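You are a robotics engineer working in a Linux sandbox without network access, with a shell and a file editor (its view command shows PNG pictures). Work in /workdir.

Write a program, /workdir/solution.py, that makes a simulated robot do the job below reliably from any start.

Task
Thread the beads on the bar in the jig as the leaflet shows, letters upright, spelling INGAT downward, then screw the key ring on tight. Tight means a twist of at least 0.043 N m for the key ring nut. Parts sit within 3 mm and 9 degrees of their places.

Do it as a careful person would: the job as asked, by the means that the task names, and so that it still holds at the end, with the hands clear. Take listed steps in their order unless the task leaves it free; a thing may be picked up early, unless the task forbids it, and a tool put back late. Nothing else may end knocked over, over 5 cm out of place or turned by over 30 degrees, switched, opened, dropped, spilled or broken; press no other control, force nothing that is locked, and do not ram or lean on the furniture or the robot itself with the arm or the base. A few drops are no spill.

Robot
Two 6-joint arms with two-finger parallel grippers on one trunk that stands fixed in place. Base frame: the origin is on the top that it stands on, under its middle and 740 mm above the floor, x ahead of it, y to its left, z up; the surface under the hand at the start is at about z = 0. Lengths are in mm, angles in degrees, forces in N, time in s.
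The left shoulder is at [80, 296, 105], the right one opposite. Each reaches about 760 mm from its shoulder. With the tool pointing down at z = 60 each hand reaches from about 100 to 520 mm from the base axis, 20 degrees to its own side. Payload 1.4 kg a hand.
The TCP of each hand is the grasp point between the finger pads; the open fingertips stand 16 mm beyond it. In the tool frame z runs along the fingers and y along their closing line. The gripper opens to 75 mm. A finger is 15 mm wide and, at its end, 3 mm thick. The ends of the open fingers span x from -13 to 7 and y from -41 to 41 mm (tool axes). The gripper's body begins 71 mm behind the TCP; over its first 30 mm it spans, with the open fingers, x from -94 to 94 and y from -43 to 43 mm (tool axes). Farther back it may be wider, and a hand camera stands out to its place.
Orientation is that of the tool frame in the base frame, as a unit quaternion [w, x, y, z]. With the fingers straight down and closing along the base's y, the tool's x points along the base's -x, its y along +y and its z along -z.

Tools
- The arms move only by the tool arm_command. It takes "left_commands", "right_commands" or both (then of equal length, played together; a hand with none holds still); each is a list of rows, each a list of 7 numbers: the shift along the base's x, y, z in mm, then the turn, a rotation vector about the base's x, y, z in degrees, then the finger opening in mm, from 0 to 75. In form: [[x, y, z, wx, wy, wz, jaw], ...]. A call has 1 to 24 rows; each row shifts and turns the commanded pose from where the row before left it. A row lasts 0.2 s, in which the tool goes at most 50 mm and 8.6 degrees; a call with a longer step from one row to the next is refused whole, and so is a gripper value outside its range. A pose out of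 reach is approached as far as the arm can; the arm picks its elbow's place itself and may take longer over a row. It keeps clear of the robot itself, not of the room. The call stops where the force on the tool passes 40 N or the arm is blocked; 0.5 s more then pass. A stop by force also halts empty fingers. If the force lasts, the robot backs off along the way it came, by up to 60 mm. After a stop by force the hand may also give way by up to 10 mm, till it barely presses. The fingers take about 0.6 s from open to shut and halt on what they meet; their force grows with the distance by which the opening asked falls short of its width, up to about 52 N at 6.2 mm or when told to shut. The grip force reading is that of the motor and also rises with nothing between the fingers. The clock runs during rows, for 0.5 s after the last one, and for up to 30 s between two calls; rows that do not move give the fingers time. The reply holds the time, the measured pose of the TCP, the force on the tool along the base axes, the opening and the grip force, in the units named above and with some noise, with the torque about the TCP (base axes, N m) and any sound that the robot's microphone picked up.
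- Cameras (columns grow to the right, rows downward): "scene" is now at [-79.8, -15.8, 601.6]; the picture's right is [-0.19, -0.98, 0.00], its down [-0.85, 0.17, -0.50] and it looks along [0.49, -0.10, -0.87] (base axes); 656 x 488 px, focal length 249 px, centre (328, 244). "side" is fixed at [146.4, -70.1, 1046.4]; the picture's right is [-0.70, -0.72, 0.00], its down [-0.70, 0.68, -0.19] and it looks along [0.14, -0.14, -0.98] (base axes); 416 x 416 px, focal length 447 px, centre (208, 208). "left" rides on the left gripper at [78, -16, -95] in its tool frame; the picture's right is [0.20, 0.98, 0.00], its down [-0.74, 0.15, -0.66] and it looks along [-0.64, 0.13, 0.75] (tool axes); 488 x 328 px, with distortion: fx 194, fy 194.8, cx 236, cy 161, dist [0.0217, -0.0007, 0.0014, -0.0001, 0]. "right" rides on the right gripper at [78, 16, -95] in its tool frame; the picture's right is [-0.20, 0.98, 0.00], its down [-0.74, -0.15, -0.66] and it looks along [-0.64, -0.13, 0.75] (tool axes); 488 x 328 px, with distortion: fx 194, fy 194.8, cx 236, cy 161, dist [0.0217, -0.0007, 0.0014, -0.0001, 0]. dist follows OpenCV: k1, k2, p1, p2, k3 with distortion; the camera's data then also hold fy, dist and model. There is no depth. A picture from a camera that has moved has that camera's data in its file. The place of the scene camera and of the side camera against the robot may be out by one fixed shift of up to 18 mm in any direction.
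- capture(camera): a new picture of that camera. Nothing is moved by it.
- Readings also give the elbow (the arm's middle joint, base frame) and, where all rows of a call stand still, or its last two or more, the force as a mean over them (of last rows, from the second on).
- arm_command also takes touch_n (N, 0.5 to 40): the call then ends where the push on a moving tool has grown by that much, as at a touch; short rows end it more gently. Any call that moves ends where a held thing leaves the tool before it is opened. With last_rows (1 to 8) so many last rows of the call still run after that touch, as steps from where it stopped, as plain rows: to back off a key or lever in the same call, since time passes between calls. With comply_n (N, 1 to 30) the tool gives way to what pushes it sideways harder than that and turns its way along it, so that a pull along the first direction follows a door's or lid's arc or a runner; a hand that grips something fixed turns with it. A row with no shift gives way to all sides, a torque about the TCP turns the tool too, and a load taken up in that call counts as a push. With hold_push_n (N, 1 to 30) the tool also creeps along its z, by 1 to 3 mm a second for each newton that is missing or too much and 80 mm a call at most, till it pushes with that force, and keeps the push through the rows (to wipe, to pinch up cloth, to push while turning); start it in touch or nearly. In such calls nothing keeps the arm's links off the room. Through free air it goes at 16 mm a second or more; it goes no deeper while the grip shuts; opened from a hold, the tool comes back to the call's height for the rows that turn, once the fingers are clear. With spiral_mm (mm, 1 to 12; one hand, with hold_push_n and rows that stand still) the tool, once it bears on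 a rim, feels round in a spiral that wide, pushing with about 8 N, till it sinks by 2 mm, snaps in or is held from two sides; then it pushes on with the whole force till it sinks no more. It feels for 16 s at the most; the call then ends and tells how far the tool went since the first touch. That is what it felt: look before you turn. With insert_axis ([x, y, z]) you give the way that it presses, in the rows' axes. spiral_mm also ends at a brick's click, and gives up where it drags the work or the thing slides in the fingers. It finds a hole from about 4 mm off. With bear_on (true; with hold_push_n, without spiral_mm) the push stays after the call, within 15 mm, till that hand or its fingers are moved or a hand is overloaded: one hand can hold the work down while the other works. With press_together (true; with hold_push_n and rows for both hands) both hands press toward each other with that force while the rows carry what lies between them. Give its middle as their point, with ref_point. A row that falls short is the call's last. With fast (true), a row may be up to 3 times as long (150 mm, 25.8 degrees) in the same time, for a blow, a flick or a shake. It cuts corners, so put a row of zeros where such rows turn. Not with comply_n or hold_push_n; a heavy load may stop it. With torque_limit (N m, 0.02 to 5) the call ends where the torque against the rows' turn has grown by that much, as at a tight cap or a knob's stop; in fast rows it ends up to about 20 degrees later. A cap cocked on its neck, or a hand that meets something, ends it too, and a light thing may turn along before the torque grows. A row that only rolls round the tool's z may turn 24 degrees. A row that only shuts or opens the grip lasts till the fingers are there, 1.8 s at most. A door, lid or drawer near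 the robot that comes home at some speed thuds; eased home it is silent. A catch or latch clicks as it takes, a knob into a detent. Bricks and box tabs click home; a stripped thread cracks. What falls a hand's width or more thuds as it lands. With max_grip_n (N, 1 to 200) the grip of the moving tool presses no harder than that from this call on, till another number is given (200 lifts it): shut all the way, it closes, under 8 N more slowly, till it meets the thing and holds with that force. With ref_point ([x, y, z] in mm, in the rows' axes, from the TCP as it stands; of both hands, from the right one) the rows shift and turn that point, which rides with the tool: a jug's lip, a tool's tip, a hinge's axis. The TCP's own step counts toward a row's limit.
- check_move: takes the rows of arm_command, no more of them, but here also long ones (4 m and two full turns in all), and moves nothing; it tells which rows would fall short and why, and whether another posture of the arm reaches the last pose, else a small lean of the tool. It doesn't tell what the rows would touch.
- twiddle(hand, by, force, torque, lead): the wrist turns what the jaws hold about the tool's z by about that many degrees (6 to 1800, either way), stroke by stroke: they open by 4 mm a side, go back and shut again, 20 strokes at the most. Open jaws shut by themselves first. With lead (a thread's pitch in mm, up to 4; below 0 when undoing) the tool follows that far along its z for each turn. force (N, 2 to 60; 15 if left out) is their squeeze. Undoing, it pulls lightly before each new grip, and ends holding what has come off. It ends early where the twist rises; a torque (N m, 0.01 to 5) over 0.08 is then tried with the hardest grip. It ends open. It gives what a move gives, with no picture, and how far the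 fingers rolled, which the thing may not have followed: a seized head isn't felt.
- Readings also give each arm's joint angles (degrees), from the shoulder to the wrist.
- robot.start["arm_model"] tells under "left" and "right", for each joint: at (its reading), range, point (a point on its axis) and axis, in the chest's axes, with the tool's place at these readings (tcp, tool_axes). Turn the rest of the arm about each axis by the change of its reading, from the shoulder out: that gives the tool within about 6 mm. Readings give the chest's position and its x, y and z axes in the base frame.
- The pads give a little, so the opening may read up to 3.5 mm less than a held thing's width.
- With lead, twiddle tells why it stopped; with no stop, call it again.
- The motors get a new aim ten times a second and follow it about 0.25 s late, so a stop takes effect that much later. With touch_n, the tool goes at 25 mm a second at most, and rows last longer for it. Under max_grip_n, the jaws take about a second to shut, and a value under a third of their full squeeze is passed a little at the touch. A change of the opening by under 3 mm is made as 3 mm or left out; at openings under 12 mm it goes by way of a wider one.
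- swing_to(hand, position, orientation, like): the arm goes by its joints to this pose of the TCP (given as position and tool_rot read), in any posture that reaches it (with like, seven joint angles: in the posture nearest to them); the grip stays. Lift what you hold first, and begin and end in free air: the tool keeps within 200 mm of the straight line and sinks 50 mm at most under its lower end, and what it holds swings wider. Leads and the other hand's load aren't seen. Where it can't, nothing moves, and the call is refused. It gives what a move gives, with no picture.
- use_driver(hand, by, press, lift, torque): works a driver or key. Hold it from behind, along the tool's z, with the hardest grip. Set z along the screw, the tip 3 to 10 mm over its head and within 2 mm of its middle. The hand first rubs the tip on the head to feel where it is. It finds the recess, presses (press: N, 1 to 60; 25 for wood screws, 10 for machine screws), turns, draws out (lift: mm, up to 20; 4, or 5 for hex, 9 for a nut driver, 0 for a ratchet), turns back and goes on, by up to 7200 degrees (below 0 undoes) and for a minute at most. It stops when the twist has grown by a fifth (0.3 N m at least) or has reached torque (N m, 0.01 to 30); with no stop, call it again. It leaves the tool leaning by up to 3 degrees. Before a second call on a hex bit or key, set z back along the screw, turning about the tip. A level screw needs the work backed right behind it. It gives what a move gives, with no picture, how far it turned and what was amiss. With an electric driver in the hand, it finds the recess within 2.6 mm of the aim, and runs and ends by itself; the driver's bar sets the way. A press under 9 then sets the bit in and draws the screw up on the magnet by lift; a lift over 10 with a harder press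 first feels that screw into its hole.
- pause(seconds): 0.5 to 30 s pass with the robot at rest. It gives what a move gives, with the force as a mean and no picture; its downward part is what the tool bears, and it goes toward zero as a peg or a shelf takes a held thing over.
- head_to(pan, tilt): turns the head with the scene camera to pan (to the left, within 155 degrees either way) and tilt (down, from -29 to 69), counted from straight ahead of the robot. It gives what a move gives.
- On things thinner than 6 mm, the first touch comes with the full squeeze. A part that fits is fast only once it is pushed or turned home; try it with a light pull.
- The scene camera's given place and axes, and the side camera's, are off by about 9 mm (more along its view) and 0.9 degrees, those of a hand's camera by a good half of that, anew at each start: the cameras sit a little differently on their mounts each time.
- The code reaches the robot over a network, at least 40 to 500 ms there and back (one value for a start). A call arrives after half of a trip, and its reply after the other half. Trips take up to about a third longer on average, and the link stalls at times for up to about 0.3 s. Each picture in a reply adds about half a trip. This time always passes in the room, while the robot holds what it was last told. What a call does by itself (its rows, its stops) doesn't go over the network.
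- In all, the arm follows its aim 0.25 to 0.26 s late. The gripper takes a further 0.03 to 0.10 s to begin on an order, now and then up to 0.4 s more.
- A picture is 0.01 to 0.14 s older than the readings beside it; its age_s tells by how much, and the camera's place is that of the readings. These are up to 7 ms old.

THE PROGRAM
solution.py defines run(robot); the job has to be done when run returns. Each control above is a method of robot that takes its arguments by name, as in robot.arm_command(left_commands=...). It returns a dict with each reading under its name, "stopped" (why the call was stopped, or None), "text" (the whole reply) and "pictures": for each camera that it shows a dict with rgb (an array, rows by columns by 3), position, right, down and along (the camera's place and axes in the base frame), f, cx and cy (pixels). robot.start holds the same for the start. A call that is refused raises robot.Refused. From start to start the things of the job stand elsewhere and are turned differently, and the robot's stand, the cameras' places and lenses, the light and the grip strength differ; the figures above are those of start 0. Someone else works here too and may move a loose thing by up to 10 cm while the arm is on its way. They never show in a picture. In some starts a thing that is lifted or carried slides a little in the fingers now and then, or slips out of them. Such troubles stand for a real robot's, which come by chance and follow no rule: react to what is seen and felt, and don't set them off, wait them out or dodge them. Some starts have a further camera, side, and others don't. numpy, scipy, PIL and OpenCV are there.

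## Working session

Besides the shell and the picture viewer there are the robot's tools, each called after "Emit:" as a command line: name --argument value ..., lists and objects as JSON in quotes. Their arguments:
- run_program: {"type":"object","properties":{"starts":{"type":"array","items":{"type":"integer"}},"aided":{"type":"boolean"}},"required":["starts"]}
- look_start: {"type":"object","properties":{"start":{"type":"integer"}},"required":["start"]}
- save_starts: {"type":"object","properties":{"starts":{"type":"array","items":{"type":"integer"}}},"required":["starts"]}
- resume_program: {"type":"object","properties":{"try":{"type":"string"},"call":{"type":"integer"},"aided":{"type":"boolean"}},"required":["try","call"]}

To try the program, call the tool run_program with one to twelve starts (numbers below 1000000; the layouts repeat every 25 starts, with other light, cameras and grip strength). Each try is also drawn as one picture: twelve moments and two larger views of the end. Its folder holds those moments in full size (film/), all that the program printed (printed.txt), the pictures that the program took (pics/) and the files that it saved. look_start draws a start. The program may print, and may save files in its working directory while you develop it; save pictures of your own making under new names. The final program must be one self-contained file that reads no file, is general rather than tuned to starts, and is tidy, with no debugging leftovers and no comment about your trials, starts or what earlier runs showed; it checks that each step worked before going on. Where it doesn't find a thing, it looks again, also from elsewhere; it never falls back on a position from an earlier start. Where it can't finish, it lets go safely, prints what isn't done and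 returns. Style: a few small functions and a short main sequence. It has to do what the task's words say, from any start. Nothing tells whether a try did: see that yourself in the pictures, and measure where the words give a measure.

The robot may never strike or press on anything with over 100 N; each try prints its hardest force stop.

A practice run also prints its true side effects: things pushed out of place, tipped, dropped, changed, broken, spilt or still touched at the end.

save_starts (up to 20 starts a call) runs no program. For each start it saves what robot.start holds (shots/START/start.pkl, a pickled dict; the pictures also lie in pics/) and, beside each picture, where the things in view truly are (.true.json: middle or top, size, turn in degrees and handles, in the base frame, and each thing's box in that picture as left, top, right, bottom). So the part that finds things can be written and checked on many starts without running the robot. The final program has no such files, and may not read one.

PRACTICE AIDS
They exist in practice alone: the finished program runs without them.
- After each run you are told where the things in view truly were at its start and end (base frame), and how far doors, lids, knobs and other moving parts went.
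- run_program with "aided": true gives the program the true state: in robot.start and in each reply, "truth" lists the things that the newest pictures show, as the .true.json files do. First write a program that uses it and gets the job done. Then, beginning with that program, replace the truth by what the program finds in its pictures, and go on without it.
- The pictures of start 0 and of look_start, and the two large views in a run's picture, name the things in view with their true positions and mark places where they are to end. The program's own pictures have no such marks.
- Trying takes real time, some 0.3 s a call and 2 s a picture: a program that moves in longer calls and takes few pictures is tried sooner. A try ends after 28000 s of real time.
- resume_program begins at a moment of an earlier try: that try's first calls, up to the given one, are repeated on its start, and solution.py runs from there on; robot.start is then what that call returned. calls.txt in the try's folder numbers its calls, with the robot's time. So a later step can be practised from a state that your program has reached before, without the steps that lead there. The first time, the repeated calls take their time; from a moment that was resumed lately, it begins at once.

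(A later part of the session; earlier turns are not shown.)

View /workdir/tmp/m.png

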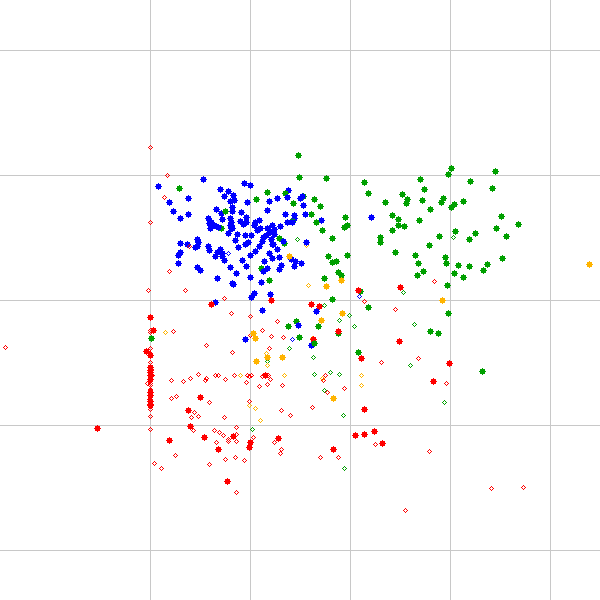

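```bash
cd /workdir && wc -l src/*.py && cat src/55_sight.py
```

```text
  131 src/00_head.py
   60 src/10_kin.py
  237 src/20_view.py
  205 src/30_arm.py
  122 src/50_parts.py
  154 src/55_sight.py
  150 src/60_bench.py
  115 src/65_find.py
  121 src/70_plan.py
  167 src/80_handle.py
   64 src/85_screw.py
   32 src/90_main.py
 1558 total
# ---------------------------------------------------------------- parts in pictures

# Logarithms of red and of blue over green, less those of the board, as real and imaginary part.
TINTS = {"red": 0.84 + 0.15j, "purple": 0.09 + 0.45j, "blue": -0.39 + 0.31j, "green": -0.5 - 0.19j,
         "yellow": 0.06 - 0.82j, "pink": 0.37 + 0.19j, "orange": 0.34 - 0.5j, "teal": -0.83 + 0.06j}


def disc(radius):
    return cv2.getStructuringElement(cv2.MORPH_ELLIPSE, (2 * int(radius) + 1,) * 2)


def peaks(image, where, size):
    """How far the pixels of one region rise over all that is larger than a disc of that size there."""
    image = cv2.GaussianBlur(image, (0, 0), 0.5)
    lowest = cv2.erode(np.where(where, cv2.medianBlur(image, 5), 9), disc(size))
    return np.where(where, image - cv2.dilate(np.where(where, lowest, -9), disc(size)), np.nan)


def likeness(view, part, far):
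    """For each pixel, from -1 to 1, how much it looks like a part at this distance."""
    if part.colour in TINTS:
        ratio = view.tint / TINTS[part.colour]
        like = np.clip(5 * (ratio.real - abs(ratio.imag) / 2 - 0.42), -1, view.colours == part.colour)
        return np.where(view.hidden, np.maximum(like, 0), like).astype(np.float32)
    size = 13 * view.lens[0, 0] / far
    light = peaks(view.grey, view.board, size) / 0.14 - 2.3
    bluish = peaks(view.tint.imag - view.tint.real, view.table, size) / 0.04 - 2.5
    plain = 10 * (0.25 - abs(view.tint + 0.05))
    return np.nan_to_num(np.clip(np.minimum(np.fmax(light, bluish), plain), -1, 1)).astype(np.float32)


def wires(view, size):
    """For each pixel, from 0 to 1, how much it stands out as part of a line thinner than that size."""
    plain = cv2.medianBlur(np.uint8(view.rgb), 2 * int(size) + 3) + 8.0
    thin = norm(np.log((view.rgb + 8) / plain), axis=2) * np.where(view.table, 8, 4)
    return np.where(view.hidden, np.nan, cv2.GaussianBlur(np.clip(thin - 0.3, 0, 1), (0, 0), 0.6))


def sighting(view, part, place):
    """A view, with the images that poses of a part near a place are matched to.

    They hold the likeness, the dark marks or the wires, and the edges' strength with their direction doubled.
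    """
    far = norm(view.pose[:3, 3] - place)
    size = min(3 * view.lens[0, 0] / far, 9)
    marks = wires(view, size) if part.shape == "nut" else cv2.morphologyEx(view.grey, cv2.MORPH_BLACKHAT, disc(size))
    level = np.nan_to_num(view.sample(view.grey, place + lattice(*[[-4, 0, 4]] * 3))).mean()
    down, right = np.gradient(view.rgb / np.exp(level), axis=(0, 1))
    edges = ((right + 1j * down) ** 2).mean(2) + 1e-9
    edges *= np.log1p(5 * np.sqrt(abs(edges))) / abs(edges) * ~view.clutter
    return view, np.float32(np.dstack([likeness(view, part, far), marks, edges.real, edges.imag]))


def along_edges(loops, sighted):
    """How strongly closed lines in space run along edges in a picture, on average."""
    view, images = sighted
    sides = np.roll(loops, -1, -2) - loops
    edges = view.sample(images, loops + np.multiply.outer([1, 3, 5], sides) / 6)[..., 2:].mean(0) @ [1, 1j]
    ways = (view.pixels(loops + sides) - view.pixels(loops)) @ [1, 1j] + 1e-9
    return -np.nansum((edges * abs(ways) ** 3 / ways ** 2).real, -1) / abs(ways).sum(-1)


def along_ring(poses, sighted):
    """How much more wire shows along the key ring than around it."""
    view, images = sighted
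    radial = (RING - RING_HEIGHT * Z) / RING_RADIUS
    aside = np.cross(np.cross(Y, radial), apply(inv(poses), view.pose[:3, 3])[:, None])
    aside *= np.sign((aside * radial).sum(-1, keepdims=True)) / norm(aside, axis=-1, keepdims=True)
    on, around = (view.sample(images, apply(poses, RING + by * aside))[..., 1] for by in (0, 3.5))
    return (np.nan_to_num(on, nan=0.35) - np.nan_to_num(around)).mean(1)


def evidence(part, poses, sighted):
    """How well a picture bears out each pose: by colour, by outline, and by hole and letters or by ring."""
    view, images = sighted
    points = apply(poses, part.points)
    like, marks = np.moveaxis(view.sample(images, points)[..., :2], -1, 0)
    eyes = apply(inv(poses), view.pose[:3, 3])
    eyes /= norm(eyes, axis=1, keepdims=True)
    slant, ups = eyes @ part.normals.T, poses[:, 2, :3]
    areas = np.maximum(slant, 0) / part.width ** 2
    if part.shape == "nut":
        mirrored = 2 * slant * (ups @ part.normals.T) - (eyes * ups).sum(1, keepdims=True)
        areas *= np.clip(1 + 1.5 * mirrored, 0.2, 1)
        detail = 2 * along_ring(poses, sighted)
    else:
        detail = 20 * np.nansum(areas * (part.pattern * np.minimum(marks, 0.8) - 0.03 * part.dark), 1)
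    farthest = (view.pixels(points) @ circle(1, 0, 28)[:, :2].T).argmax(1)
    rim = 1.5 * along_edges(np.take_along_axis(points, farthest[..., None], 1), sighted)
    return np.array([np.nansum(areas * like * (1 - part.dark), 1), rim, detail])


def legibility(part, found, view):
    """How well a part's hole and letters show in a pose, on the faces that the camera sees squarely."""
    grid, total = lattice([7], *[span(-5, 5, 0.5)] * 2) * [1, 1, -1], 0
    for frame, image in part.faces:
        eye = apply(inv(found @ frame), view.pose[:3, 3])
        squarely = eye[0] / norm(eye) - 0.4
        patch = view.sample(view.grey, apply(found @ frame, grid)).reshape(21, 21).T
        if squarely > 0 and not np.isnan(patch).any():
            match = cv2.matchTemplate(-patch, image[40:121:5, 40:121:5], cv2.TM_CCOEFF_NORMED)
            total += 6 * squarely * (match.max() - 0.6)
    return total


def support(part, found, sighted):
    """How well a part shows in a pose: about 2 if clearly, about 0 if not at all."""
    colour, rim, detail = evidence(part, found[None], sighted)[:, 0]
    if part.shape == "nut":
        return 2 * min(colour + rim, detail - 0.2)
    return min(colour + rim + detail, 5 * colour)


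def fit(part, place, sightings, dice):
    """The pose on the ground near a place that fits some pictures best."""
    def worth(tries):
        return np.array([sum(evidence(part, some, sighted).sum(0) for sighted in sightings) for some in tries])

    places, poses = place + lattice(*[span(-4, 4, 2)] * 2, [0]), []
    for lie in part.lies:
        tries = part.grounded(pose(spin(Z, np.arange(0, 360, 10))[:, None] @ lie, places))
        poses.append(tries.reshape(-1, 4, 4)[worth(tries).argmax()])
    poses = np.array(poses)
    scores = worth([poses])[0]
    for step in np.geomspace(1.2, 0.15, 7):
        steps = dice.normal(0, step, (30, len(poses), 6)) * (dice.random((30, len(poses), 6)) < 0.7)
        tries = part.grounded(moved(poses, steps * [1, 1, 0, 0, 0, 6]))
        gains = np.vstack([scores, worth(tries.reshape(6, -1, 4, 4)).reshape(30, -1)])
        poses, scores = np.vstack([[poses], tries])[gains.argmax(0), range(len(poses))], gains.max(0)
    if part.shape == "cube":
        poses = (poses[:, None] @ CUBE_TURNS).reshape(-1, 4, 4)
    scores = worth([poses])[0] + 0.03 * poses[:, 2, 2] * (1 if part.pose is None else part.pose[2, 2])
    if part.shape != "nut":
        scores += [sum(legibility(part, one, view) for view, _ in sightings) for one in poses]
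    return poses[scores.argmax()]


def blobs(view, part):
    """The likeliest places on the ground for a part in a view, each with a score."""
    xs, ys = span(-450, 450, 3), span(-300, 240, 3)
    places = lattice(xs, ys, [7])
    places[:, 2] += ground(places)
    like = likeness(view, part, max(100, 0.9 * view.pose[2, 3]))
    like[view.clutter | view.jig & (like <= 0)] = -1
    seen = np.nan_to_num(view.sample(like, places), nan=-1).reshape(len(xs), len(ys))
    way = view.pose[:3, 3] - places
    score = cv2.GaussianBlur(seen, (0, 0), 1.4).ravel() + 0.5 * way[:, 2] / norm(way, axis=1) - norm(way, axis=1) / 800
    found = []
    while len(found) < 3 and score.max() > 0:
        found.append((score.max(), places[score.argmax()], view))
        score[norm(places - found[-1][1], axis=1) < 25] = -1
    return found
```

```bash
cd /workdir && cat src/50_parts.py src/60_bench.py src/65_find.py
```

```text
# ---------------------------------------------------------------- parts

HOLD = np.array([1.0, 0, 13])
RING_HEIGHT, RING_RADIUS = 21.5, 10.7
RING = circle(RING_RADIUS, 0) @ spin(X, 90) + RING_HEIGHT * Z
# The ways in which each shape can lie: the tilt of its hole and its roll about that.
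LIES = {"cube": [(0, 0), (90, 0), (90, 45)], "flower": [(0, 0), (90, 30)],
        "round": [(0, 0), (80, 0)], "nut": [(0, 0)] + [(90, roll) for roll in (-60, -28, -14, 0, 14, 28, 60, 90)]}
CUBE_TURNS = pose(turn(np.array([0 * X, X, -X, Y, -Y, 2 * X]) * 90))


def facing(heading, pitch, at=(0, 0, 0)):
    """Poses of the tool that hold a thing at a place; with more pitch the camera is lower."""
    return pose(spin(Z, heading) @ spin(Y, np.negative(pitch)) @ DOWN, at) @ pose(at=-HOLD)


def outside(shape, points):
    """How far points lie outside of a shape."""
    x, y, z = points.T
    radius = np.hypot(x, y)
    side = {"cube": box_gap(points[:, :2], 0, 5.5) - 1.5, "round": np.hypot(radius, z) - 8.5,
            "flower": radius - 7.8 + 0.7 * np.cos(6 * np.arctan2(y, x)), "nut": radius - 6.8}[shape]
    edge = {"cube": 0.8, "round": 0.1, "flower": 2.5, "nut": 0.3}[shape]
    end = np.maximum(z + 1.5 * (shape == "nut"), -z)
    return box_gap(np.c_[np.maximum(side + 7, 0), end], 0, 7 - edge) - edge


def skin(shape):
    """Points on a shape's surface, one to the square millimetre, and their normals."""
    points = lattice(*[span(-9, 9, 1)] * 3)
    points = points[abs(outside(shape, points) + 0.01) < 0.5]
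    normals = np.array([outside(shape, points + d) - outside(shape, points - d) for d in np.eye(3) / 10]).T
    normals /= norm(normals, axis=1, keepdims=True) + 1e-9
    return points - normals * outside(shape, points)[:, None], normals


def glyph(letter):
    """A face's letter, or its hole if it has none: 16 mm wide, ten pixels to the millimetre."""
    image = np.zeros((200, 200), np.float32)
    if letter:
        image += cv2.putText(np.uint8(image), letter, (60, 130), cv2.FONT_HERSHEY_SIMPLEX, 3.1, 255, 14) / 255
    else:
        cv2.circle(image, (100, 100), 24, 1, -1)
    left, top, width, height = cv2.boundingRect(np.uint8(image > 0.5))
    return cv2.getRectSubPix(cv2.GaussianBlur(image, (0, 0), 4), (161, 161), (left + width / 2, top + height / 2))


def ink(faces, points, normals):
    """How dark a bead's surface is from its hole and letters, and how that stands out on each face."""
    dark, pattern = np.zeros((2, len(points)))
    for frame, image in faces:
        _, across, up = (points @ frame[:3, :3]).T
        some = (normals @ frame[:3, 0] > 0.8) & (np.maximum(abs(across), abs(up)) < 5.5)
        dark[some] = image[np.intp(80.5 - 10 * up[some]), np.intp(80.5 + 10 * across[some])]
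        pattern[some] = dark[some] - dark[some].mean()
    return dark, pattern


class Part:
    """A bead or the nut. Its frame lies in the middle of its body, with z up along its hole."""

    def __init__(self, colour, shape, letter=""):
        self.colour, self.shape = colour, shape
        self.name = "key ring" if shape == "nut" else colour + " bead"
        self.points, self.normals = skin(shape)
        self.hull = np.vstack([self.points[::3], RING]) if shape == "nut" else self.points[::3]
        tilts, rolls = np.transpose(LIES[shape])
        self.lies = spin(X, tilts) @ spin(Z, rolls)
        self.faces = [(frame, glyph("")) for frame in pose(spin(Y, [90, -90]))]
        self.faces += [(frame, glyph(letter)) for frame in pose(spin(Z, [0, 90, 180, 270])) if letter]
        self.dark, self.pattern = ink(self.faces, self.points, self.normals)
        self.width = 17.0 if shape in ("flower", "round") else 14.0
        self.reversible = shape != "nut" and letter in "HINOSXZ"
        step = {"cube": 90, "flower": 60, "round": 15, "nut": 180}[shape]
        ends = spin(X, [0, 180][:1 + self.reversible])
        self.alike = pose(spin(Z, np.arange(0, 360, step))[:, None] @ ends).reshape(-1, 4, 4)
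        self.pose, self.sightings = None, []

    def balls(self):
        balls = np.array([[0, 0, 0, 10.0], [0, 0, RING_HEIGHT, 12]])[:1 + (self.shape == "nut")]
        return apply(self.pose, balls[:, :3]), balls[:, 3]

    def flips(self, poses):
        """The quarter turns from each pose to an upright one."""
        up = abs(poses[..., 2, 2]) if self.reversible else poses[..., 2, 2]
        return 1 * (up < (0.9 if self.shape == "round" else 0.7)) + (up < -0.7)

    def resting(self, poses):
        """The poses that the part falls into when let go, and by how many degrees it tips."""
        ups = poses[..., 2, :3]
        faces = np.sign(ups) * np.eye(3)[abs(ups).argmax(-1)]
        if self.shape != "cube":
            roll = (abs(ups[..., 1:2]) / 2 if self.shape == "nut" else 1) * X + Y
            faces = np.where(abs(ups[..., 2:]) > 0.75, ups * Z, np.clip(ups, -roll, roll) + 1e-9)
        faces = (poses[..., :3, :3] @ faces[..., None])[..., 0]
        faces /= norm(faces, axis=-1, keepdims=True)
        angles = np.degrees(np.arccos(np.clip(faces[..., 2], -1, 1)))
        axes = np.cross(faces, Z)
        tips = turn(axes * (angles / (norm(axes, axis=-1) + 1e-9))[..., None])
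        return self.grounded(pose(tips @ poses[..., :3, :3], poses[..., :3, 3])), angles

    def grounded(self, poses):
        """The poses, moved up or down till the part touches the board or the table."""
        points = apply(poses, self.hull)
        return shifted(poses, np.multiply.outer((ground(points) - points[..., 2]).max(-1), Z))

    def put(self, found):
        """Takes a pose: among those that look alike, the nearest to the last."""
        poses, last = found @ self.alike, np.eye(4) if self.pose is None else self.pose
        self.pose = poses[((poses * last)[:, :3, :3].sum((1, 2)) + 9 * (poses[:, 2, 2] > -0.7)).argmax()]

    def grasps(self, pitches):
        """Poses of the tool in the part's frame."""
        step = {"cube": 90, "flower": 30}.get(self.shape, 15)
        grasps = facing(*lattice(np.arange(0, 360, step), pitches).T)
        if self.shape != "nut":
            return grasps
        grasps = shifted(grasps, -1.5 * Z * abs(grasps[:, :1, 1]))
        x, y, z = np.moveaxis(apply(inv(grasps), RING), -1, 0)
        return grasps[~((abs(y) > 5) & (z < 18) & (x < 8.5) & (x > 0.65 * z - 18)).any(1)]


# ---------------------------------------------------------------- the bench and ways across it

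def see_board(robot):
    """The board's pose in the base frame, and a scene view in the board's frame."""
    reply = robot.start
    for pan in (0, -30, 30, 0):
        scene = View(reply["pictures"]["scene"])
        board, score = find_board(scene)
        if score > 175:
            scene.pose = inv(board) @ scene.pose
            return board, scene
        robot.head_to(pan=pan, tilt=55)
        reply = robot.capture(camera="scene")
    raise Trouble("the bead board is not to be found")


class Bench:
    """What stands where, and how the arms keep clear of it."""

    def __init__(self, robot):
        board, scene = see_board(robot)
        self.leaflet = find_leaflet(scene)
        self.arms = sorted((Arm(robot, side, board) for side in ("left", "right")),
                           key=lambda arm: norm(arm.stand[:2, 3] - BAR))
        self.parts, self.threaded = [Part(*one) for one in CHARM + SPARES], 0
        self.dice, self.failed_grasps = np.random.default_rng(0), []

    def other(self, arm):
        return self.arms[arm is self.arms[0]]

    def gaps(self, points, arm, but=None):
        """The distances from points to all that an arm must not touch, but for one part."""
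        other, from_base = self.other(arm), apply(inv(arm.base()), points)
        x, y, z = np.moveaxis(apply(inv(self.leaflet), points), -1, 0)
        lean = np.arctan2(LEAFLET_DEPTH, LEAFLET_HEIGHT)
        gaps = [np.maximum.reduce([z * np.sin(lean) - y * np.cos(lean), abs(x) - LEAFLET_HALF - 5,
                                   z - LEAFLET_HEIGHT, y - LEAFLET_BACK + 0.2 * z]) - 4,
                WALL - points[..., 1],
                pole_gap(points, CUSHION, 11, 18),
                pole_gap(from_base, 0, 55, 25), pole_gap(from_base, 0, 38, 700),
                box_gap(from_base, other.foot[:3, 3], ARM_FOOT), pole_gap(from_base, other.foot[:2, 3], 60, 130),
                pole_gap(points, BAR, 10, FOOT_TOP + BEAD * min(self.threaded, 7))]
        if but != "bar":
            gaps.append(pole_gap(points, BAR, 3, BAR_TOP))
        balls = [part.balls() for part in self.parts if part is not but and part.pose is not None]
        centres, radii = other.balls(other.q, other.jaw)
        centres, radii = (np.concatenate(both) for both in zip((centres, radii + 30), *balls))
        apart = cdist(points.reshape(-1, 3), centres) - radii
        return np.minimum.reduce(gaps + [apart.min(1).reshape(points.shape[:-1])])

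    def clearance(self, arm, q, jaw, but=None):
        """The room around an arm at joint angles; at a part, its fingertips may go low."""
        centres, radii = arm.balls(q, jaw)
        below = ground_gap(centres) - radii
        below[..., :8] = 4 * below[..., :8] + 8 if but else below[..., :8] - 15
        return np.minimum(np.minimum(self.gaps(centres, arm, but) - radii, below).min(-1), 4 * arm.own_gap(q, jaw))

    def route(self, start, goal, is_free):
        """A way between joint angles. Trees grow from both ends, through ever wider detours, till they meet."""
        def link(tree, q):
            for way in (tree[0], min(tree, key=lambda way: norm(way[-1] - q))):
                if is_free(way[-1], q):
                    tree.append(way + [q])
                    return way

        widths, trees = np.linspace(0.1, 1.6, 500)[:, None] ** 0.7, ([[start]], [[goal]])
        detours = [0, -20, 0, -10, 0, 0] + self.dice.normal(size=(500, 6)) * [12, 18, 22, 20, 15, 25]
        vias = start + self.dice.uniform(-0.1, 1.1, widths.shape) * (goal - start) + widths * detours
        for q in [goal, *vias[leeway(vias) > 2]]:
            there, back = (is_free(q, q) and link(tree, q) for tree in trees)
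            if there and back:
                return there[1:] + [q] + back[::-1]

    def travel(self, arm, goal):
        """Moves an arm to joint angles. Toward the ends of the way, it may have as little room as there."""
        def is_free(one, other, count=6):
            q = np.linspace(one, other, count)
            room = (ends_room + 0.15 * cdist(tool_of(q)[:, :3, 3], tool_of(ends)[:, :3, 3])).min(1)
            return (all(self.clearance(arm, q, jaw) >= np.minimum(room, arm.margin()))
                    and (count > abs(other - one).max() * 1.5 or is_free(one, other, 3 * count)))

        if leeway(goal) < -3:
            raise Trouble("out of the %s arm's reach" % arm.side)
        jaw, ends = max(arm.jaw, arm.opening), np.array([arm.q, goal])
        ends_room = self.clearance(arm, ends, jaw) - 2
        route = self.route(*ends, is_free)
        if not route:
            raise Trouble("no free way for the %s arm" % arm.side)
        if not arm.send(np.repeat(route, 2, 0)[:-1], step=15 if arm.load else 30):
            raise Trouble("the %s arm was stopped: %s" % (arm.side, arm.stopped))

    def ease(self, arm, tools, jaw, but=None):
        """How comfortably an arm takes poses of its tool; below zero where it cannot."""
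        q = arm.joints(tools)
        ease = np.minimum(leeway(q), 8)
        some = ease > 0
        if some.any():
            ease[some] = np.minimum(ease[some], self.clearance(arm, q[some], jaw, but) - 1)
        return ease

    def viewpoint(self, arm, spot, far, aside):
        """Joint angles from which an arm's camera sees a spot from above, at least so far off."""
        heading, pitch, side, farther = self.dice.uniform([-120, -45, -20, 1], [120, 50, 20, 2.2], (4000, 4)).T
        rots = spin(Z, arm.heading(spot) + heading) @ spin(Y, -pitch) @ spin(X, side) @ DOWN
        cameras = arm.camera(pose(rots))
        sights = cameras[:, :3, :3] @ [0, -0.3, 0.95]
        q = arm.joints(pose(rots, spot - cameras[:, :3, 3] - sights * far * farther[:, None]))
        lines = spot - sights[:, None] * span(30, 140, 10)[:, None]
        blocked = np.minimum(self.gaps(lines, arm), ground_gap(lines)).min(1) < 9
        cost = 100 * farther + np.maximum(pitch, -3 * pitch) + 80 * blocked
        cost += 0.1 * abs(q - arm.q).sum(1) if aside is None else abs(heading - aside)
        for best in sorted(np.flatnonzero(leeway(q) > 3), key=cost.take):
            if all(self.clearance(arm, q[best], jaw) > arm.margin() for jaw in (0, arm.jaw)):
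                return q[best]
        raise Trouble("the %s arm cannot look there" % arm.side)

    def clutter(self, arm):
        """The corners of convex bodies that hide the board or the table from an arm's camera."""
        yield block([9, 9], FOOT_TOP + BEAD * min(self.threaded, 6)) + [*BAR, 0]
        yield block([3, 3], BAR_TOP + 2) + [*BAR, 0]
        yield block([10, 10], 18) + [*CUSHION, 0]
        yield apply(arm.base(), block([35, 35], 500))
        yield apply(self.leaflet, [[x, share * LEAFLET_DEPTH - 3, share * LEAFLET_HEIGHT]
                                   for x in (-LEAFLET_HALF - 5, LEAFLET_HALF + 5) for share in (0, 1)])
        for one in self.arms:
            yield apply(arm.base() @ one.foot, block(ARM_FOOT[:2] + 8, 15))
            yield apply(arm.base() @ one.foot, block([40, 40], 130))

    def look(self, arm):
        """A picture by an arm's camera, with its colours, and with where bare board and table show."""
        view = arm.look()
        view.clutter = np.any([view.hidden] + [view.covered(thing) for thing in self.clutter(arm)], 0)
        view.jig = view.covered(block(JIG_HALF + 1, JIG_TOP + 1) + [*BAR, 0])
        view.board = view.covered(block(BOARD_HALF - 1, BOARD_TOP)[1::2]) & ~view.clutter & ~view.jig
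        view.table = ~view.covered(block(BOARD_HALF + 1, BOARD_TOP)) & ~view.clutter & ~view.jig
        red, green, blue = np.moveaxis(cv2.GaussianBlur(np.log(view.rgb + 5), (0, 0), 0.6), -1, 0)
        tint = red - green + 1j * (blue - green)
        if view.fixed:
            arm.balance = np.median(tint[view.board].real) + 1j * np.median(tint[view.board].imag)
        view.tint = (tint - arm.balance).astype(np.complex64)
        ratios = [view.tint / one + 1e-6 for one in TINTS.values()]
        unlike = [abs(np.angle(ratio)) + 0.3 * abs(np.log(abs(ratio))) for ratio in ratios]
        view.colours = np.array(list(TINTS))[np.argmin(unlike, 0)]
        return view

    def look_at(self, arm, spot, far, aside=None):
        self.travel(arm, self.viewpoint(arm, np.asarray(spot, float), far, aside))
        return self.look(arm)


# ---------------------------------------------------------------- finding the parts

SURVEY = [(0, -20), (-70, -60), (-220, -60), (-220, 60), (-70, 60), (70, 60), (220, 60), (220, -60), (70, -60)]
FOLDED = [-25, 110, 80, 0, 0]
SEEN = 0.7


def calibrate(bench, arm):
    """Looks all over the board, so that the arm learns its errors; gives the views."""
    arm.jaw, views = 75.0, []
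    for count, spot in enumerate(SURVEY * 3):
        with suppress(Trouble):
            views.append(bench.look_at(arm, [*spot, 0], 230 if arm.fixes else 300))
            if count + 1 >= len(SURVEY) and len(arm.fixes) > 3:
                arm.tips = find_fingertips(arm.brightest)
                arm.calibrate()
                return [view for view in views + [bench.look(arm)] if view.fixed]
    raise Trouble("the %s hand's camera does not find the board's grid" % arm.side)


def recognise(bench, part, view, place):
    """How well a part shows near a place in a view, and its pose there."""
    sighted = sighting(view, part, place)
    found = fit(part, place, [sighted], bench.dice)
    shows = support(part, found, sighted)
    if part.colour == "white" and SEEN < shows < 1.5:
        shows *= recognise(bench, bench.parts[len(CHARM) - 1], view, place)[0] < max(shows, 1.5)
    return shows, found


def locate(bench, part, views):
    """Sets a part's pose if it shows in one of the views."""
    spots = sorted((blob for view in views for blob in blobs(view, part)), key=lambda blob: -blob[0])
    best = SEEN
    for _, place, view in spots[:8]:
        shows, found = recognise(bench, part, view, place)
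        if shows > best:
            best, part.sightings = shows, []
            part.put(found)
        if best > 1.5:
            break
    return best > SEEN


def fold(bench, arm):
    """Folds an arm up, turned as far outward as the wall allows."""
    for pan in (50, 0, -20):
        folded = np.r_[pan * np.sign(arm.foot[1, 3]), FOLDED]
        if abs(arm.q - folded).max() < 6:
            return
        with suppress(Trouble):
            if bench.clearance(arm, folded, 75) > 30:
                return bench.travel(arm, folded)


def get_ready(bench, arm):
    """Folds the other arm away; the first time, calibrates this one and notes where the parts lie."""
    fold(bench, bench.other(arm))
    if arm.tips is None:
        views = calibrate(bench, arm)
        for part in bench.parts[bench.threaded:]:
            locate(bench, part, views)


def examine(bench, part, view):
    """Fits a part's pose to a new view, and to the last ones unless it has moved; tells whether it shows."""
    shows, found = recognise(bench, part, view, part.pose[:3, 3])
    if shows < SEEN:
        return False
    sighted = sighting(view, part, found[:3, 3])
    still = norm((found - part.pose)[:3, 3]) < 4 or support(part, part.pose, sighted) > 0.3 * shows
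    part.sightings = (part.sightings[-3:] if still else []) + [sighted]
    part.put(fit(part, (found + part.pose)[:3, 3] / 2, part.sightings, bench.dice) if part.sightings[1:] else found)
    return True


def is_gone(part, view):
    return part.pose is None or support(part, part.pose, sighting(view, part, part.pose[:3, 3])) < -1


def note_others(bench, view):
    """Looks for those other parts that are no longer where they were."""
    for other in bench.parts[bench.threaded + 1:]:
        if is_gone(other, view):
            locate(bench, other, [view])


def inspect(bench, arm, part):
    """Looks closely at a part from two sides, following it if it lies elsewhere; tells whether it shows."""
    part.sightings = []
    for aside in (-45, 45, 0, -70, 70):
        view = bench.look_at(arm, part.pose[:3, 3], 150, aside)
        if not examine(bench, part, view):
            if not locate(bench, part, [view]) and aside >= 0 and not part.sightings:
                return False
        elif part.sightings[1:]:
            note_others(bench, view)
            return True
    return bool(part.sightings)


def find(bench, arm, part):
    """Gets a close look at a part; where it is not, searches in ever wider circles."""
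    last = np.zeros(3) if part.pose is None else part.pose[:3, 3] * [1, 1, 0]
    spots = lattice(span(-360, 360, 120), [-170, -60, 50, 130], [0])
    for spot in [last] + sorted(spots, key=lambda spot: norm(spot - last)):
        with suppress(Trouble):
            if part.pose is not None and inspect(bench, arm, part):
                return
        part.pose = None
        with suppress(Trouble):
            locate(bench, part, [bench.look_at(arm, spot, 250)])
    raise Trouble("the %s is not to be found" % part.name)
```

```bash
cd /workdir && cat src/70_plan.py src/80_handle.py src/85_screw.py src/90_main.py
```

```text
# ---------------------------------------------------------------- planning

Plan = namedtuple("Plan", "ease grasp jaw end threads", defaults=[-np.inf, None, None, None, False])
NEXT_PITCHES = ([15, 20, 25], [-45, 55], [-135, 140])
HOVER = 40 * Z
FINGER_END = lattice([-6, 7], [-15, 15], [16.5])
SPARE, EASY = 13, 2


def raised(part, grasps):
    """Grasps of a part where it lies, moved up as far as the fingertips need to clear the ground."""
    tips = apply(part.pose @ grasps, FINGER_END)
    lack = (ground(part.pose[:3, 3]) + 1.5 - tips[..., 2]).max(-1)
    return inv(part.pose) @ shifted(part.pose @ grasps, np.outer(np.maximum(lack, 0), Z))


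def reach_ease(bench, arm, part, tools, jaw):
    """How easily an arm comes down to poses with its fingers around a part."""
    ease = np.full(tools.shape[:-2], -99.0)
    for rise in (0, 0.5, 1):
        some = (tools[..., 2, 2] < -0.4) & (abs(tools[..., 2, 1]) < 0.6) & ((ease > 0) | (rise == 0))
        if some.any():
            now = bench.ease(arm, shifted(tools[some], rise * HOVER), jaw, part)
            ease[some] = np.minimum(now, ease[some]) if rise else now
    for failed in bench.failed_grasps:
        ease -= 4 * (norm((tools - failed) * [40, 40, 40, 1], axis=(-2, -1)) < 25)
    return ease - 20 * abs(tools[..., 2, 1])


def plan_threading(bench, arm, part):
    """The best way to take an upright part to the bar's tip."""
    if part.pose[2, 2] < 0.999 or arm is not bench.arms[0]:
        return Plan()
    jaw = part.width + SPARE
    grasps = raised(part, part.grasps(span(20, 25, 5) if part.shape == "nut" else span(10, 35, 5)))
    taking = reach_ease(bench, arm, part, part.pose @ grasps, jaw)
    step = {"cube": 90, "flower": 60}.get(part.shape, 30)
    ends = pose(spin(Z, np.arange(0, 360, step)), [*BAR, BAR_TOP + 7])
    tools = ends[:, None] @ grasps
    giving = np.minimum(*(bench.ease(arm, shifted(tools, rise * Z), jaw, "bar") for rise in (22, -7)))
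    ease = np.minimum(taking, giving)
    end, grasp = np.unravel_index((ease - 9 * abs(grasps[:, 2, 0])).argmax(), ease.shape)
    return Plan(ease[end, grasp], grasps[grasp], jaw, ends[end], True)


def free_spots(bench, arm, part):
    """Roomy places on the board, near to the arm that threads and within this arm's reach."""
    spots = lattice(span(-240, 240, 20), span(-85, 85, 17), [BOARD_TOP + 7])
    far, main = (norm(spots[:, :2] - one.stand[:2, 3], axis=1) for one in (arm, bench.arms[0]))
    room = np.minimum(bench.gaps(spots, arm, part), norm(spots[:, :2] - BAR, axis=1) - 50)
    worth = np.minimum(room, 45) - 0.1 * abs(main - 320) - 0.2 * np.maximum(far - 400, 0)
    return spots[np.argsort(worth + bench.dice.normal(0, 4, len(spots)))[-14:]]


def plan_setting_down(bench, arm, part, grasps, taking, jaw, flips):
    """The best move to a pose on the board that is at most so many flips from upright."""
    picked, pitch = lattice(np.flatnonzero(taking > EASY * (taking > EASY).any()), span(-40, 45, 5)).T
    if not len(picked):
        return Plan()
    grasps, taking = grasps[picked.astype(int)], taking[picked.astype(int)]
    rests, tipping = part.resting(facing(0 * pitch, pitch) @ inv(grasps))
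    chance = 8.0 ** -part.flips(rests) * ((tipping < 16) & (part.flips(rests) <= flips)) + 1e-9
    tries = bench.dice.choice(len(pitch), 1500, p=chance / chance.sum())
    places = bench.dice.choice(free_spots(bench, arm, part), len(tries))
    heading = arm.heading(places) + bench.dice.uniform(-115, 115, len(tries))
    grasps, tipping = grasps[tries], tipping[tries]
    ends = shifted(part.grounded(facing(heading, pitch[tries], places) @ inv(grasps)), 0.7 * Z)
    ease = np.minimum(taking[tries], reach_ease(bench, arm, part, ends @ grasps, jaw))
    rests, worth = part.resting(ends)[0], ease - 200
    for count, pitches in enumerate(NEXT_PITCHES):
        some = np.flatnonzero((part.flips(rests) == count) & (ease > 0))
        some = some[np.argsort(0.2 * tipping[some] - ease[some])[:40]]
        if len(some):
            tools = rests[some, None] @ part.grasps(pitches)
            then = reach_ease(bench, bench.arms[0], part, tools, part.width + SPARE).max(1)
            worth[some] = (ease[some] + then - 0.2 * tipping[some] - 30 * count
                           - 70 * (np.minimum(ease[some], then - 1) < EASY))
    best = worth.argmax()
    return Plan(ease[best], grasps[best], jaw, ends[best])


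def plan_moving(bench, arm, part):
    """The best way to take a part by its sides and set it down nearer to upright."""
    jaw = part.width + SPARE
    grasps = part.grasps(span(-175, 180, 5))
    tools = part.pose @ grasps
    grasps = raised(part, grasps[(abs(tools[:, 2, 1]) < 0.35) & (tools[:, 2, 2] < -0.4)])
    grasps = np.vstack([grasps, inv(part.pose) @ shifted(part.pose @ grasps, 2 * Z)])
    taking = reach_ease(bench, arm, part, part.pose @ grasps, jaw) - np.repeat([0, 3], len(grasps) // 2)
    return plan_setting_down(bench, arm, part, grasps, taking, jaw, part.flips(part.pose))


def plan_pinching(bench, arm, part):
    """The best way to pinch a part that is hard to get at from any side, and move it to more room."""
    pitch, aside, higher = lattice(span(-40, 45, 5), [-4, 0, 4], [0, 3]).T
    best = (-np.inf,)
    for heading in range(0, 360, 10):
        along, across = spin(Z, heading).T[:2]
        points = part.hull @ part.pose[:3, :3].T
        reach = points[abs(points @ along) < 8] @ across
        middle = part.pose[:3, 3] + across * (reach.max() + reach.min()) / 2
        tools = facing(heading + 0 * pitch, pitch, middle + np.outer(aside, along) + np.outer(higher, Z))
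        jaw = np.ptp(reach) + SPARE - 4
        taking = reach_ease(bench, arm, part, tools, jaw) - abs(aside) / 4 - higher / 3
        askew = 1 - abs(across @ part.pose[:3, :3]).max()
        if taking.max() - 5 * askew > best[0] and (part.shape != "nut" or askew < 0.02):
            best = taking.max() - 5 * askew, inv(part.pose) @ tools, taking, jaw
    return plan_setting_down(bench, arm, part, *best[1:], 2) if best[1:] else Plan()


def best_plan(bench, arm, part):
    """The most direct plan that is easy enough, or else the easiest."""
    plans = []
    for planner in (plan_threading, plan_moving, plan_pinching):
        plans.append(planner(bench, arm, part))
        if plans[-1].ease > EASY:
            break
    plan = max(plans, key=lambda plan: plan.ease)
    if plan.ease <= 0:
        raise Trouble("there is no way to take the " + part.name)
    return plan


# ---------------------------------------------------------------- handling

AROUND, OVER_TIP, ON_BAR = np.array([[1.2, 1.2, 1.2, 2.5, 2.5, 4], [0.6, 0.6, 1.5, 3, 3, 5], [1, 1, 1.5, 3, 3, 5]])
TRIES_AT_TIP = 1.3 * np.array([0 * X, X, -X, Y, -Y])


def approach(bench, arm, part, plan):
    """Brings the open fingers down over a part; tells whether the plan still suits what shows from there."""
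    planned, arm.jaw = part.pose, plan.jaw
    bench.travel(arm, arm.joints(shifted(planned @ plan.grasp, HOVER)))
    for rise in (8, None):
        view = bench.look(arm)
        if not examine(bench, part, view) and is_gone(part, view):
            raise Trouble("the %s has moved" % part.name)
        if part.shape == "round":
            part.put(part.pose @ pose(spin(Z, turn_of(inv(part.pose) @ planned)[2])))
        if norm(change(planned, part.pose) / np.repeat([6, 14], 3)) > 1:
            arm.glide(shifted(planned @ plan.grasp, HOVER))
            return False
        if rise:
            arm.glide(shifted(part.pose @ plan.grasp, rise * Z))
    return True


def take(bench, arm, part, plan):
    """Grips the part between the fingers and lifts it."""
    if arm.settle(part.pose @ plan.grasp, AROUND) > 2.5:
        raise Trouble("the fingers do not get around the " + part.name)
    opening = arm.grip(0)
    if not arm.holds() or plan.threads and abs(opening + 0.6 - part.width) > 1.5:
        raise Trouble("the fingers do not close well on the " + part.name)
    bench.look(arm)
    held = inv(arm.tool()) @ part.pose
    held[:3, :3] = turn(np.degrees(np.cross(held[:3, :3] @ plan.grasp[:3, 1], Y))) @ held[:3, :3]
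    held[1, 3] = inv(plan.grasp)[1, 3]
    arm.load, arm.held, part.pose = part, held, None
    if not arm.glide(shifted(arm.tool(), HOVER)):
        raise Trouble("the %s did not come up" % part.name)


def carry(bench, arm, goal):
    """Takes the part in the fingers to a pose, and gets the hand's bearings there."""
    bench.travel(arm, arm.joints(goal @ inv(arm.held)))
    bench.look(arm)
    if not arm.holds():
        raise Trouble("the %s slipped out" % arm.load.name)


def release(arm, jaw, rise):
    arm.grip(jaw)
    arm.load = None
    arm.glide(shifted(arm.tool(), rise * Z))


def set_down(bench, arm, plan):
    part = arm.load
    end = shifted(part.grounded(plan.end @ plan.grasp @ arm.held), 0.5 * Z)
    carry(bench, arm, shifted(end, HOVER))
    arm.glide(shifted(end, 6 * Z) @ inv(arm.held))
    bench.look(arm)
    arm.settle(end, np.array([4, 4, 1, 3, 3, 6]), arm.held, tries=3)
    part.put(part.resting(arm.tool() @ arm.held)[0])
    release(arm, plan.jaw, HOVER[2])


def slip_over_tip(bench, arm, end, depths):
    """Lowers the part in the fingers on the bar's tip; tells whether it sinks so deep."""
    bottom = arm.held @ pose(at=-7 * Z)
    arm.settle(shifted(end, -4.5 * Z), OVER_TIP, bottom)
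    for depth in depths:
        goal = shifted(end, -(7 + depth) * Z)
        if arm.settle(goal, ON_BAR, bottom, tries=3) > 9 or (arm.tool() @ bottom - goal)[2, 3] > 2.2:
            return False
    return True


def thread(bench, arm, plan):
    """Slips the part in the fingers over the bar's tip, feeling for its hole, and lets it go."""
    part = arm.load
    carry(bench, arm, shifted(plan.end, 16 * Z))
    for offset in TRIES_AT_TIP @ spin(Z, -arm.heading(BAR)):
        arm.glide(shifted(plan.end, offset + 8 * Z) @ inv(arm.held))
        bench.look(arm)
        if slip_over_tip(bench, arm, shifted(plan.end, offset), [4] if part.shape == "nut" else [4, 10]):
            part.put(arm.tool() @ arm.held)
            return release(arm, plan.jaw, 38)
        if not arm.holds():
            break
    raise Trouble("the %s does not go on the bar" % part.name)


def free_hand(bench, arm):
    """After a mishap, puts down what a hand holds and takes it up out of the way."""
    part = arm.load
    for rise in (25, 0, 0):
        with suppress(Trouble):
            if part and arm.holds():
                arm.glide(shifted(arm.tool(), rise * Z))
                grasps, jaw = inv(arm.held)[None], arm.opening + SPARE
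                return set_down(bench, arm, plan_setting_down(bench, arm, part, grasps, np.array([8.0]), jaw, 2))
    if arm.load:
        part.put(part.resting(arm.tool() @ arm.held)[0])
    with suppress(Trouble):
        release(arm, max(arm.jaw, 30), 25)


def pick_up(bench, arm, part):
    """Gets a part into the fingers; gives the plan by which it is held."""
    for _ in range(3):
        plan = best_plan(bench, arm, part)
        tool = part.pose @ plan.grasp
        try:
            if approach(bench, arm, part, plan):
                take(bench, arm, part, plan)
                return plan
        except Trouble:
            bench.failed_grasps.append(tool)
            raise
    raise Trouble("the %s does not lie still" % part.name)


def choose_arm(bench, part, mishaps):
    """The arm that threads; but after each two mishaps the other one, unless it stands too far off."""
    arm, helper = bench.arms
    place = np.zeros(2) if part.pose is None else part.pose[:2, 3]
    return helper if mishaps % 3 == 2 and norm(place - helper.stand[:2, 3]) < 600 else arm


def bring_to_bar(bench, part):
    """Works on a part, setting it upright if need be, till it has left the fingers over the bar's tip."""
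    mishaps = 0
    for _ in range(16):
        arm = choose_arm(bench, part, mishaps)
        try:
            get_ready(bench, arm)
            find(bench, arm, part)
            plan = pick_up(bench, arm, part)
            (thread if plan.threads else set_down)(bench, arm, plan)
            mishaps = 0
        except Trouble as trouble:
            print("Trying again: %s." % trouble)
            mishaps += 1
            free_hand(bench, arm)
        if part.pose is None and mishaps > 3:
            break
        if part.pose is not None and norm(part.pose[:2, 3] - BAR) < 10:
            return
    raise Trouble("the %s does not get to the bar" % part.name)


def is_on_bar(bench, arm, bead):
    """Tells whether a bead shows in its place on the bar; from then on it counts as part of the stack."""
    place = np.array([*BAR, FOOT_TOP + BEAD * (bench.threaded + 0.5)])
    poses = pose(spin(Z, span(0, 85, 5))[:, None], place + np.outer(span(-3, 3, 1), Z)).reshape(-1, 4, 4)
    bead.pose = None
    for aside in (0, 50, -50):
        with suppress(Trouble):
            view = bench.look_at(arm, place, 150, aside)
            view.board, view.clutter = ~view.hidden, view.hidden
            sighted = sighting(view, bead, place)
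            if support(bead, poses[evidence(bead, poses, sighted).sum(0).argmax()], sighted) > SEEN:
                return True
    return False




# ---------------------------------------------------------------- screwing

THREAD_PITCH, NUT_JAW, NUT_GRIP, TIGHT = 0.7, 38, 40, 0.13
NUT_ON_TIP, NUT_HOME = BAR_TOP + 3, BAR_TOP - 1


def around_nut(arm, angles, height, pitch=6):
    return facing(arm.heading(BAR) + angles, pitch + 0 * angles, [*BAR, height])


def angle_of(arm, frame):
    """How far the tool or the nut is turned at the bar, from the arm's own direction."""
    return (np.degrees(np.arctan2(-frame[0, 1], frame[1, 1])) - arm.heading(BAR) + 180) % 360 - 180


def turn_hand(arm, angle, height, **options):
    """Turns the hand about the bar. The first row turns too, since a torque limit goes by its direction."""
    arm.send(arm.joints(around_nut(arm, span(angle_of(arm, arm.tool()), angle, 6.5)[1:], height)), **options)


def regrip(bench, arm, angle, height):
    """Grips the nut anew at an angle; tells whether it is between the fingers."""
    arm.grip(NUT_JAW)
    turn_hand(arm, angle, height + 0.5)
    bench.look(arm)
    arm.settle(around_nut(arm, angle, height) @ pose(at=HOLD), ON_BAR, pose(at=HOLD), tries=6)
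    return arm.grip(0, NUT_GRIP) > 10


def tighten(bench, arm, ring):
    """Turns the nut clockwise till it resists, and does so again in a new grip. False if it is missing.

    Each grip follows the ring's angle, since the ring has to stay flat between the fingers.
    """
    height, resisted = NUT_ON_TIP, False
    for _ in range(30):
        start, end = (ring + 22, ring - 18) if resisted else (min((ring + 70) % 180 - 70, 100), -85)
        if not regrip(bench, arm, start, height):
            return False
        turn_hand(arm, end, height, torque_limit=TIGHT)
        resists = "torque" in (arm.stopped or "") or arm.twist > 2 * TIGHT
        if resists and resisted:
            return True
        ring, resisted = angle_of(arm, arm.tool()), resists
        height = max(height - THREAD_PITCH * (start - ring) / 360, NUT_HOME)
    raise Trouble("the key ring does not get tight")


def screw_on(bench, arm, nut):
    """Takes the hand to the nut on the bar's tip, tightens it and draws back; tells whether it was there."""
    nut.pose[:3, 3] = *BAR, NUT_ON_TIP
    above, arm.jaw = around_nut(arm, 0.0, NUT_ON_TIP + 45, 28), NUT_JAW
    bench.travel(arm, arm.joints(above))
    arm.glide(around_nut(arm, 0.0, NUT_ON_TIP))
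    try:
        return tighten(bench, arm, angle_of(arm, nut.pose))
    finally:
        arm.grip(NUT_JAW)
        turn_hand(arm, 0, NUT_ON_TIP)
        arm.glide(above)




# ---------------------------------------------------------------- the job

def mount(bench, part):
    """Gets a bead on the bar, or the key ring on its tip and tight."""
    for _ in range(5):
        bring_to_bar(bench, part)
        if (screw_on if part.shape == "nut" else is_on_bar)(bench, bench.arms[0], part):
            bench.threaded += 1
            return
    raise Trouble("the %s does not stay on the bar" % part.name)


def run(robot):
    try:
        bench = Bench(robot)
    except Trouble as trouble:
        print("Nothing is done: %s." % trouble)
        return
    try:
        get_ready(bench, bench.arms[0])
        for part in bench.parts[:len(CHARM)]:
            mount(bench, part)
        print("The beads are on the bar and the key ring is tight.")
    except Exception as trouble:
        missing = ", ".join(part.name for part in bench.parts[bench.threaded:len(CHARM)])
        print("Not done (%s). Still to be put on: %s." % (trouble, missing))
    for arm in bench.arms:
        if arm.load:
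            free_hand(bench, arm)
        fold(bench, arm)
```

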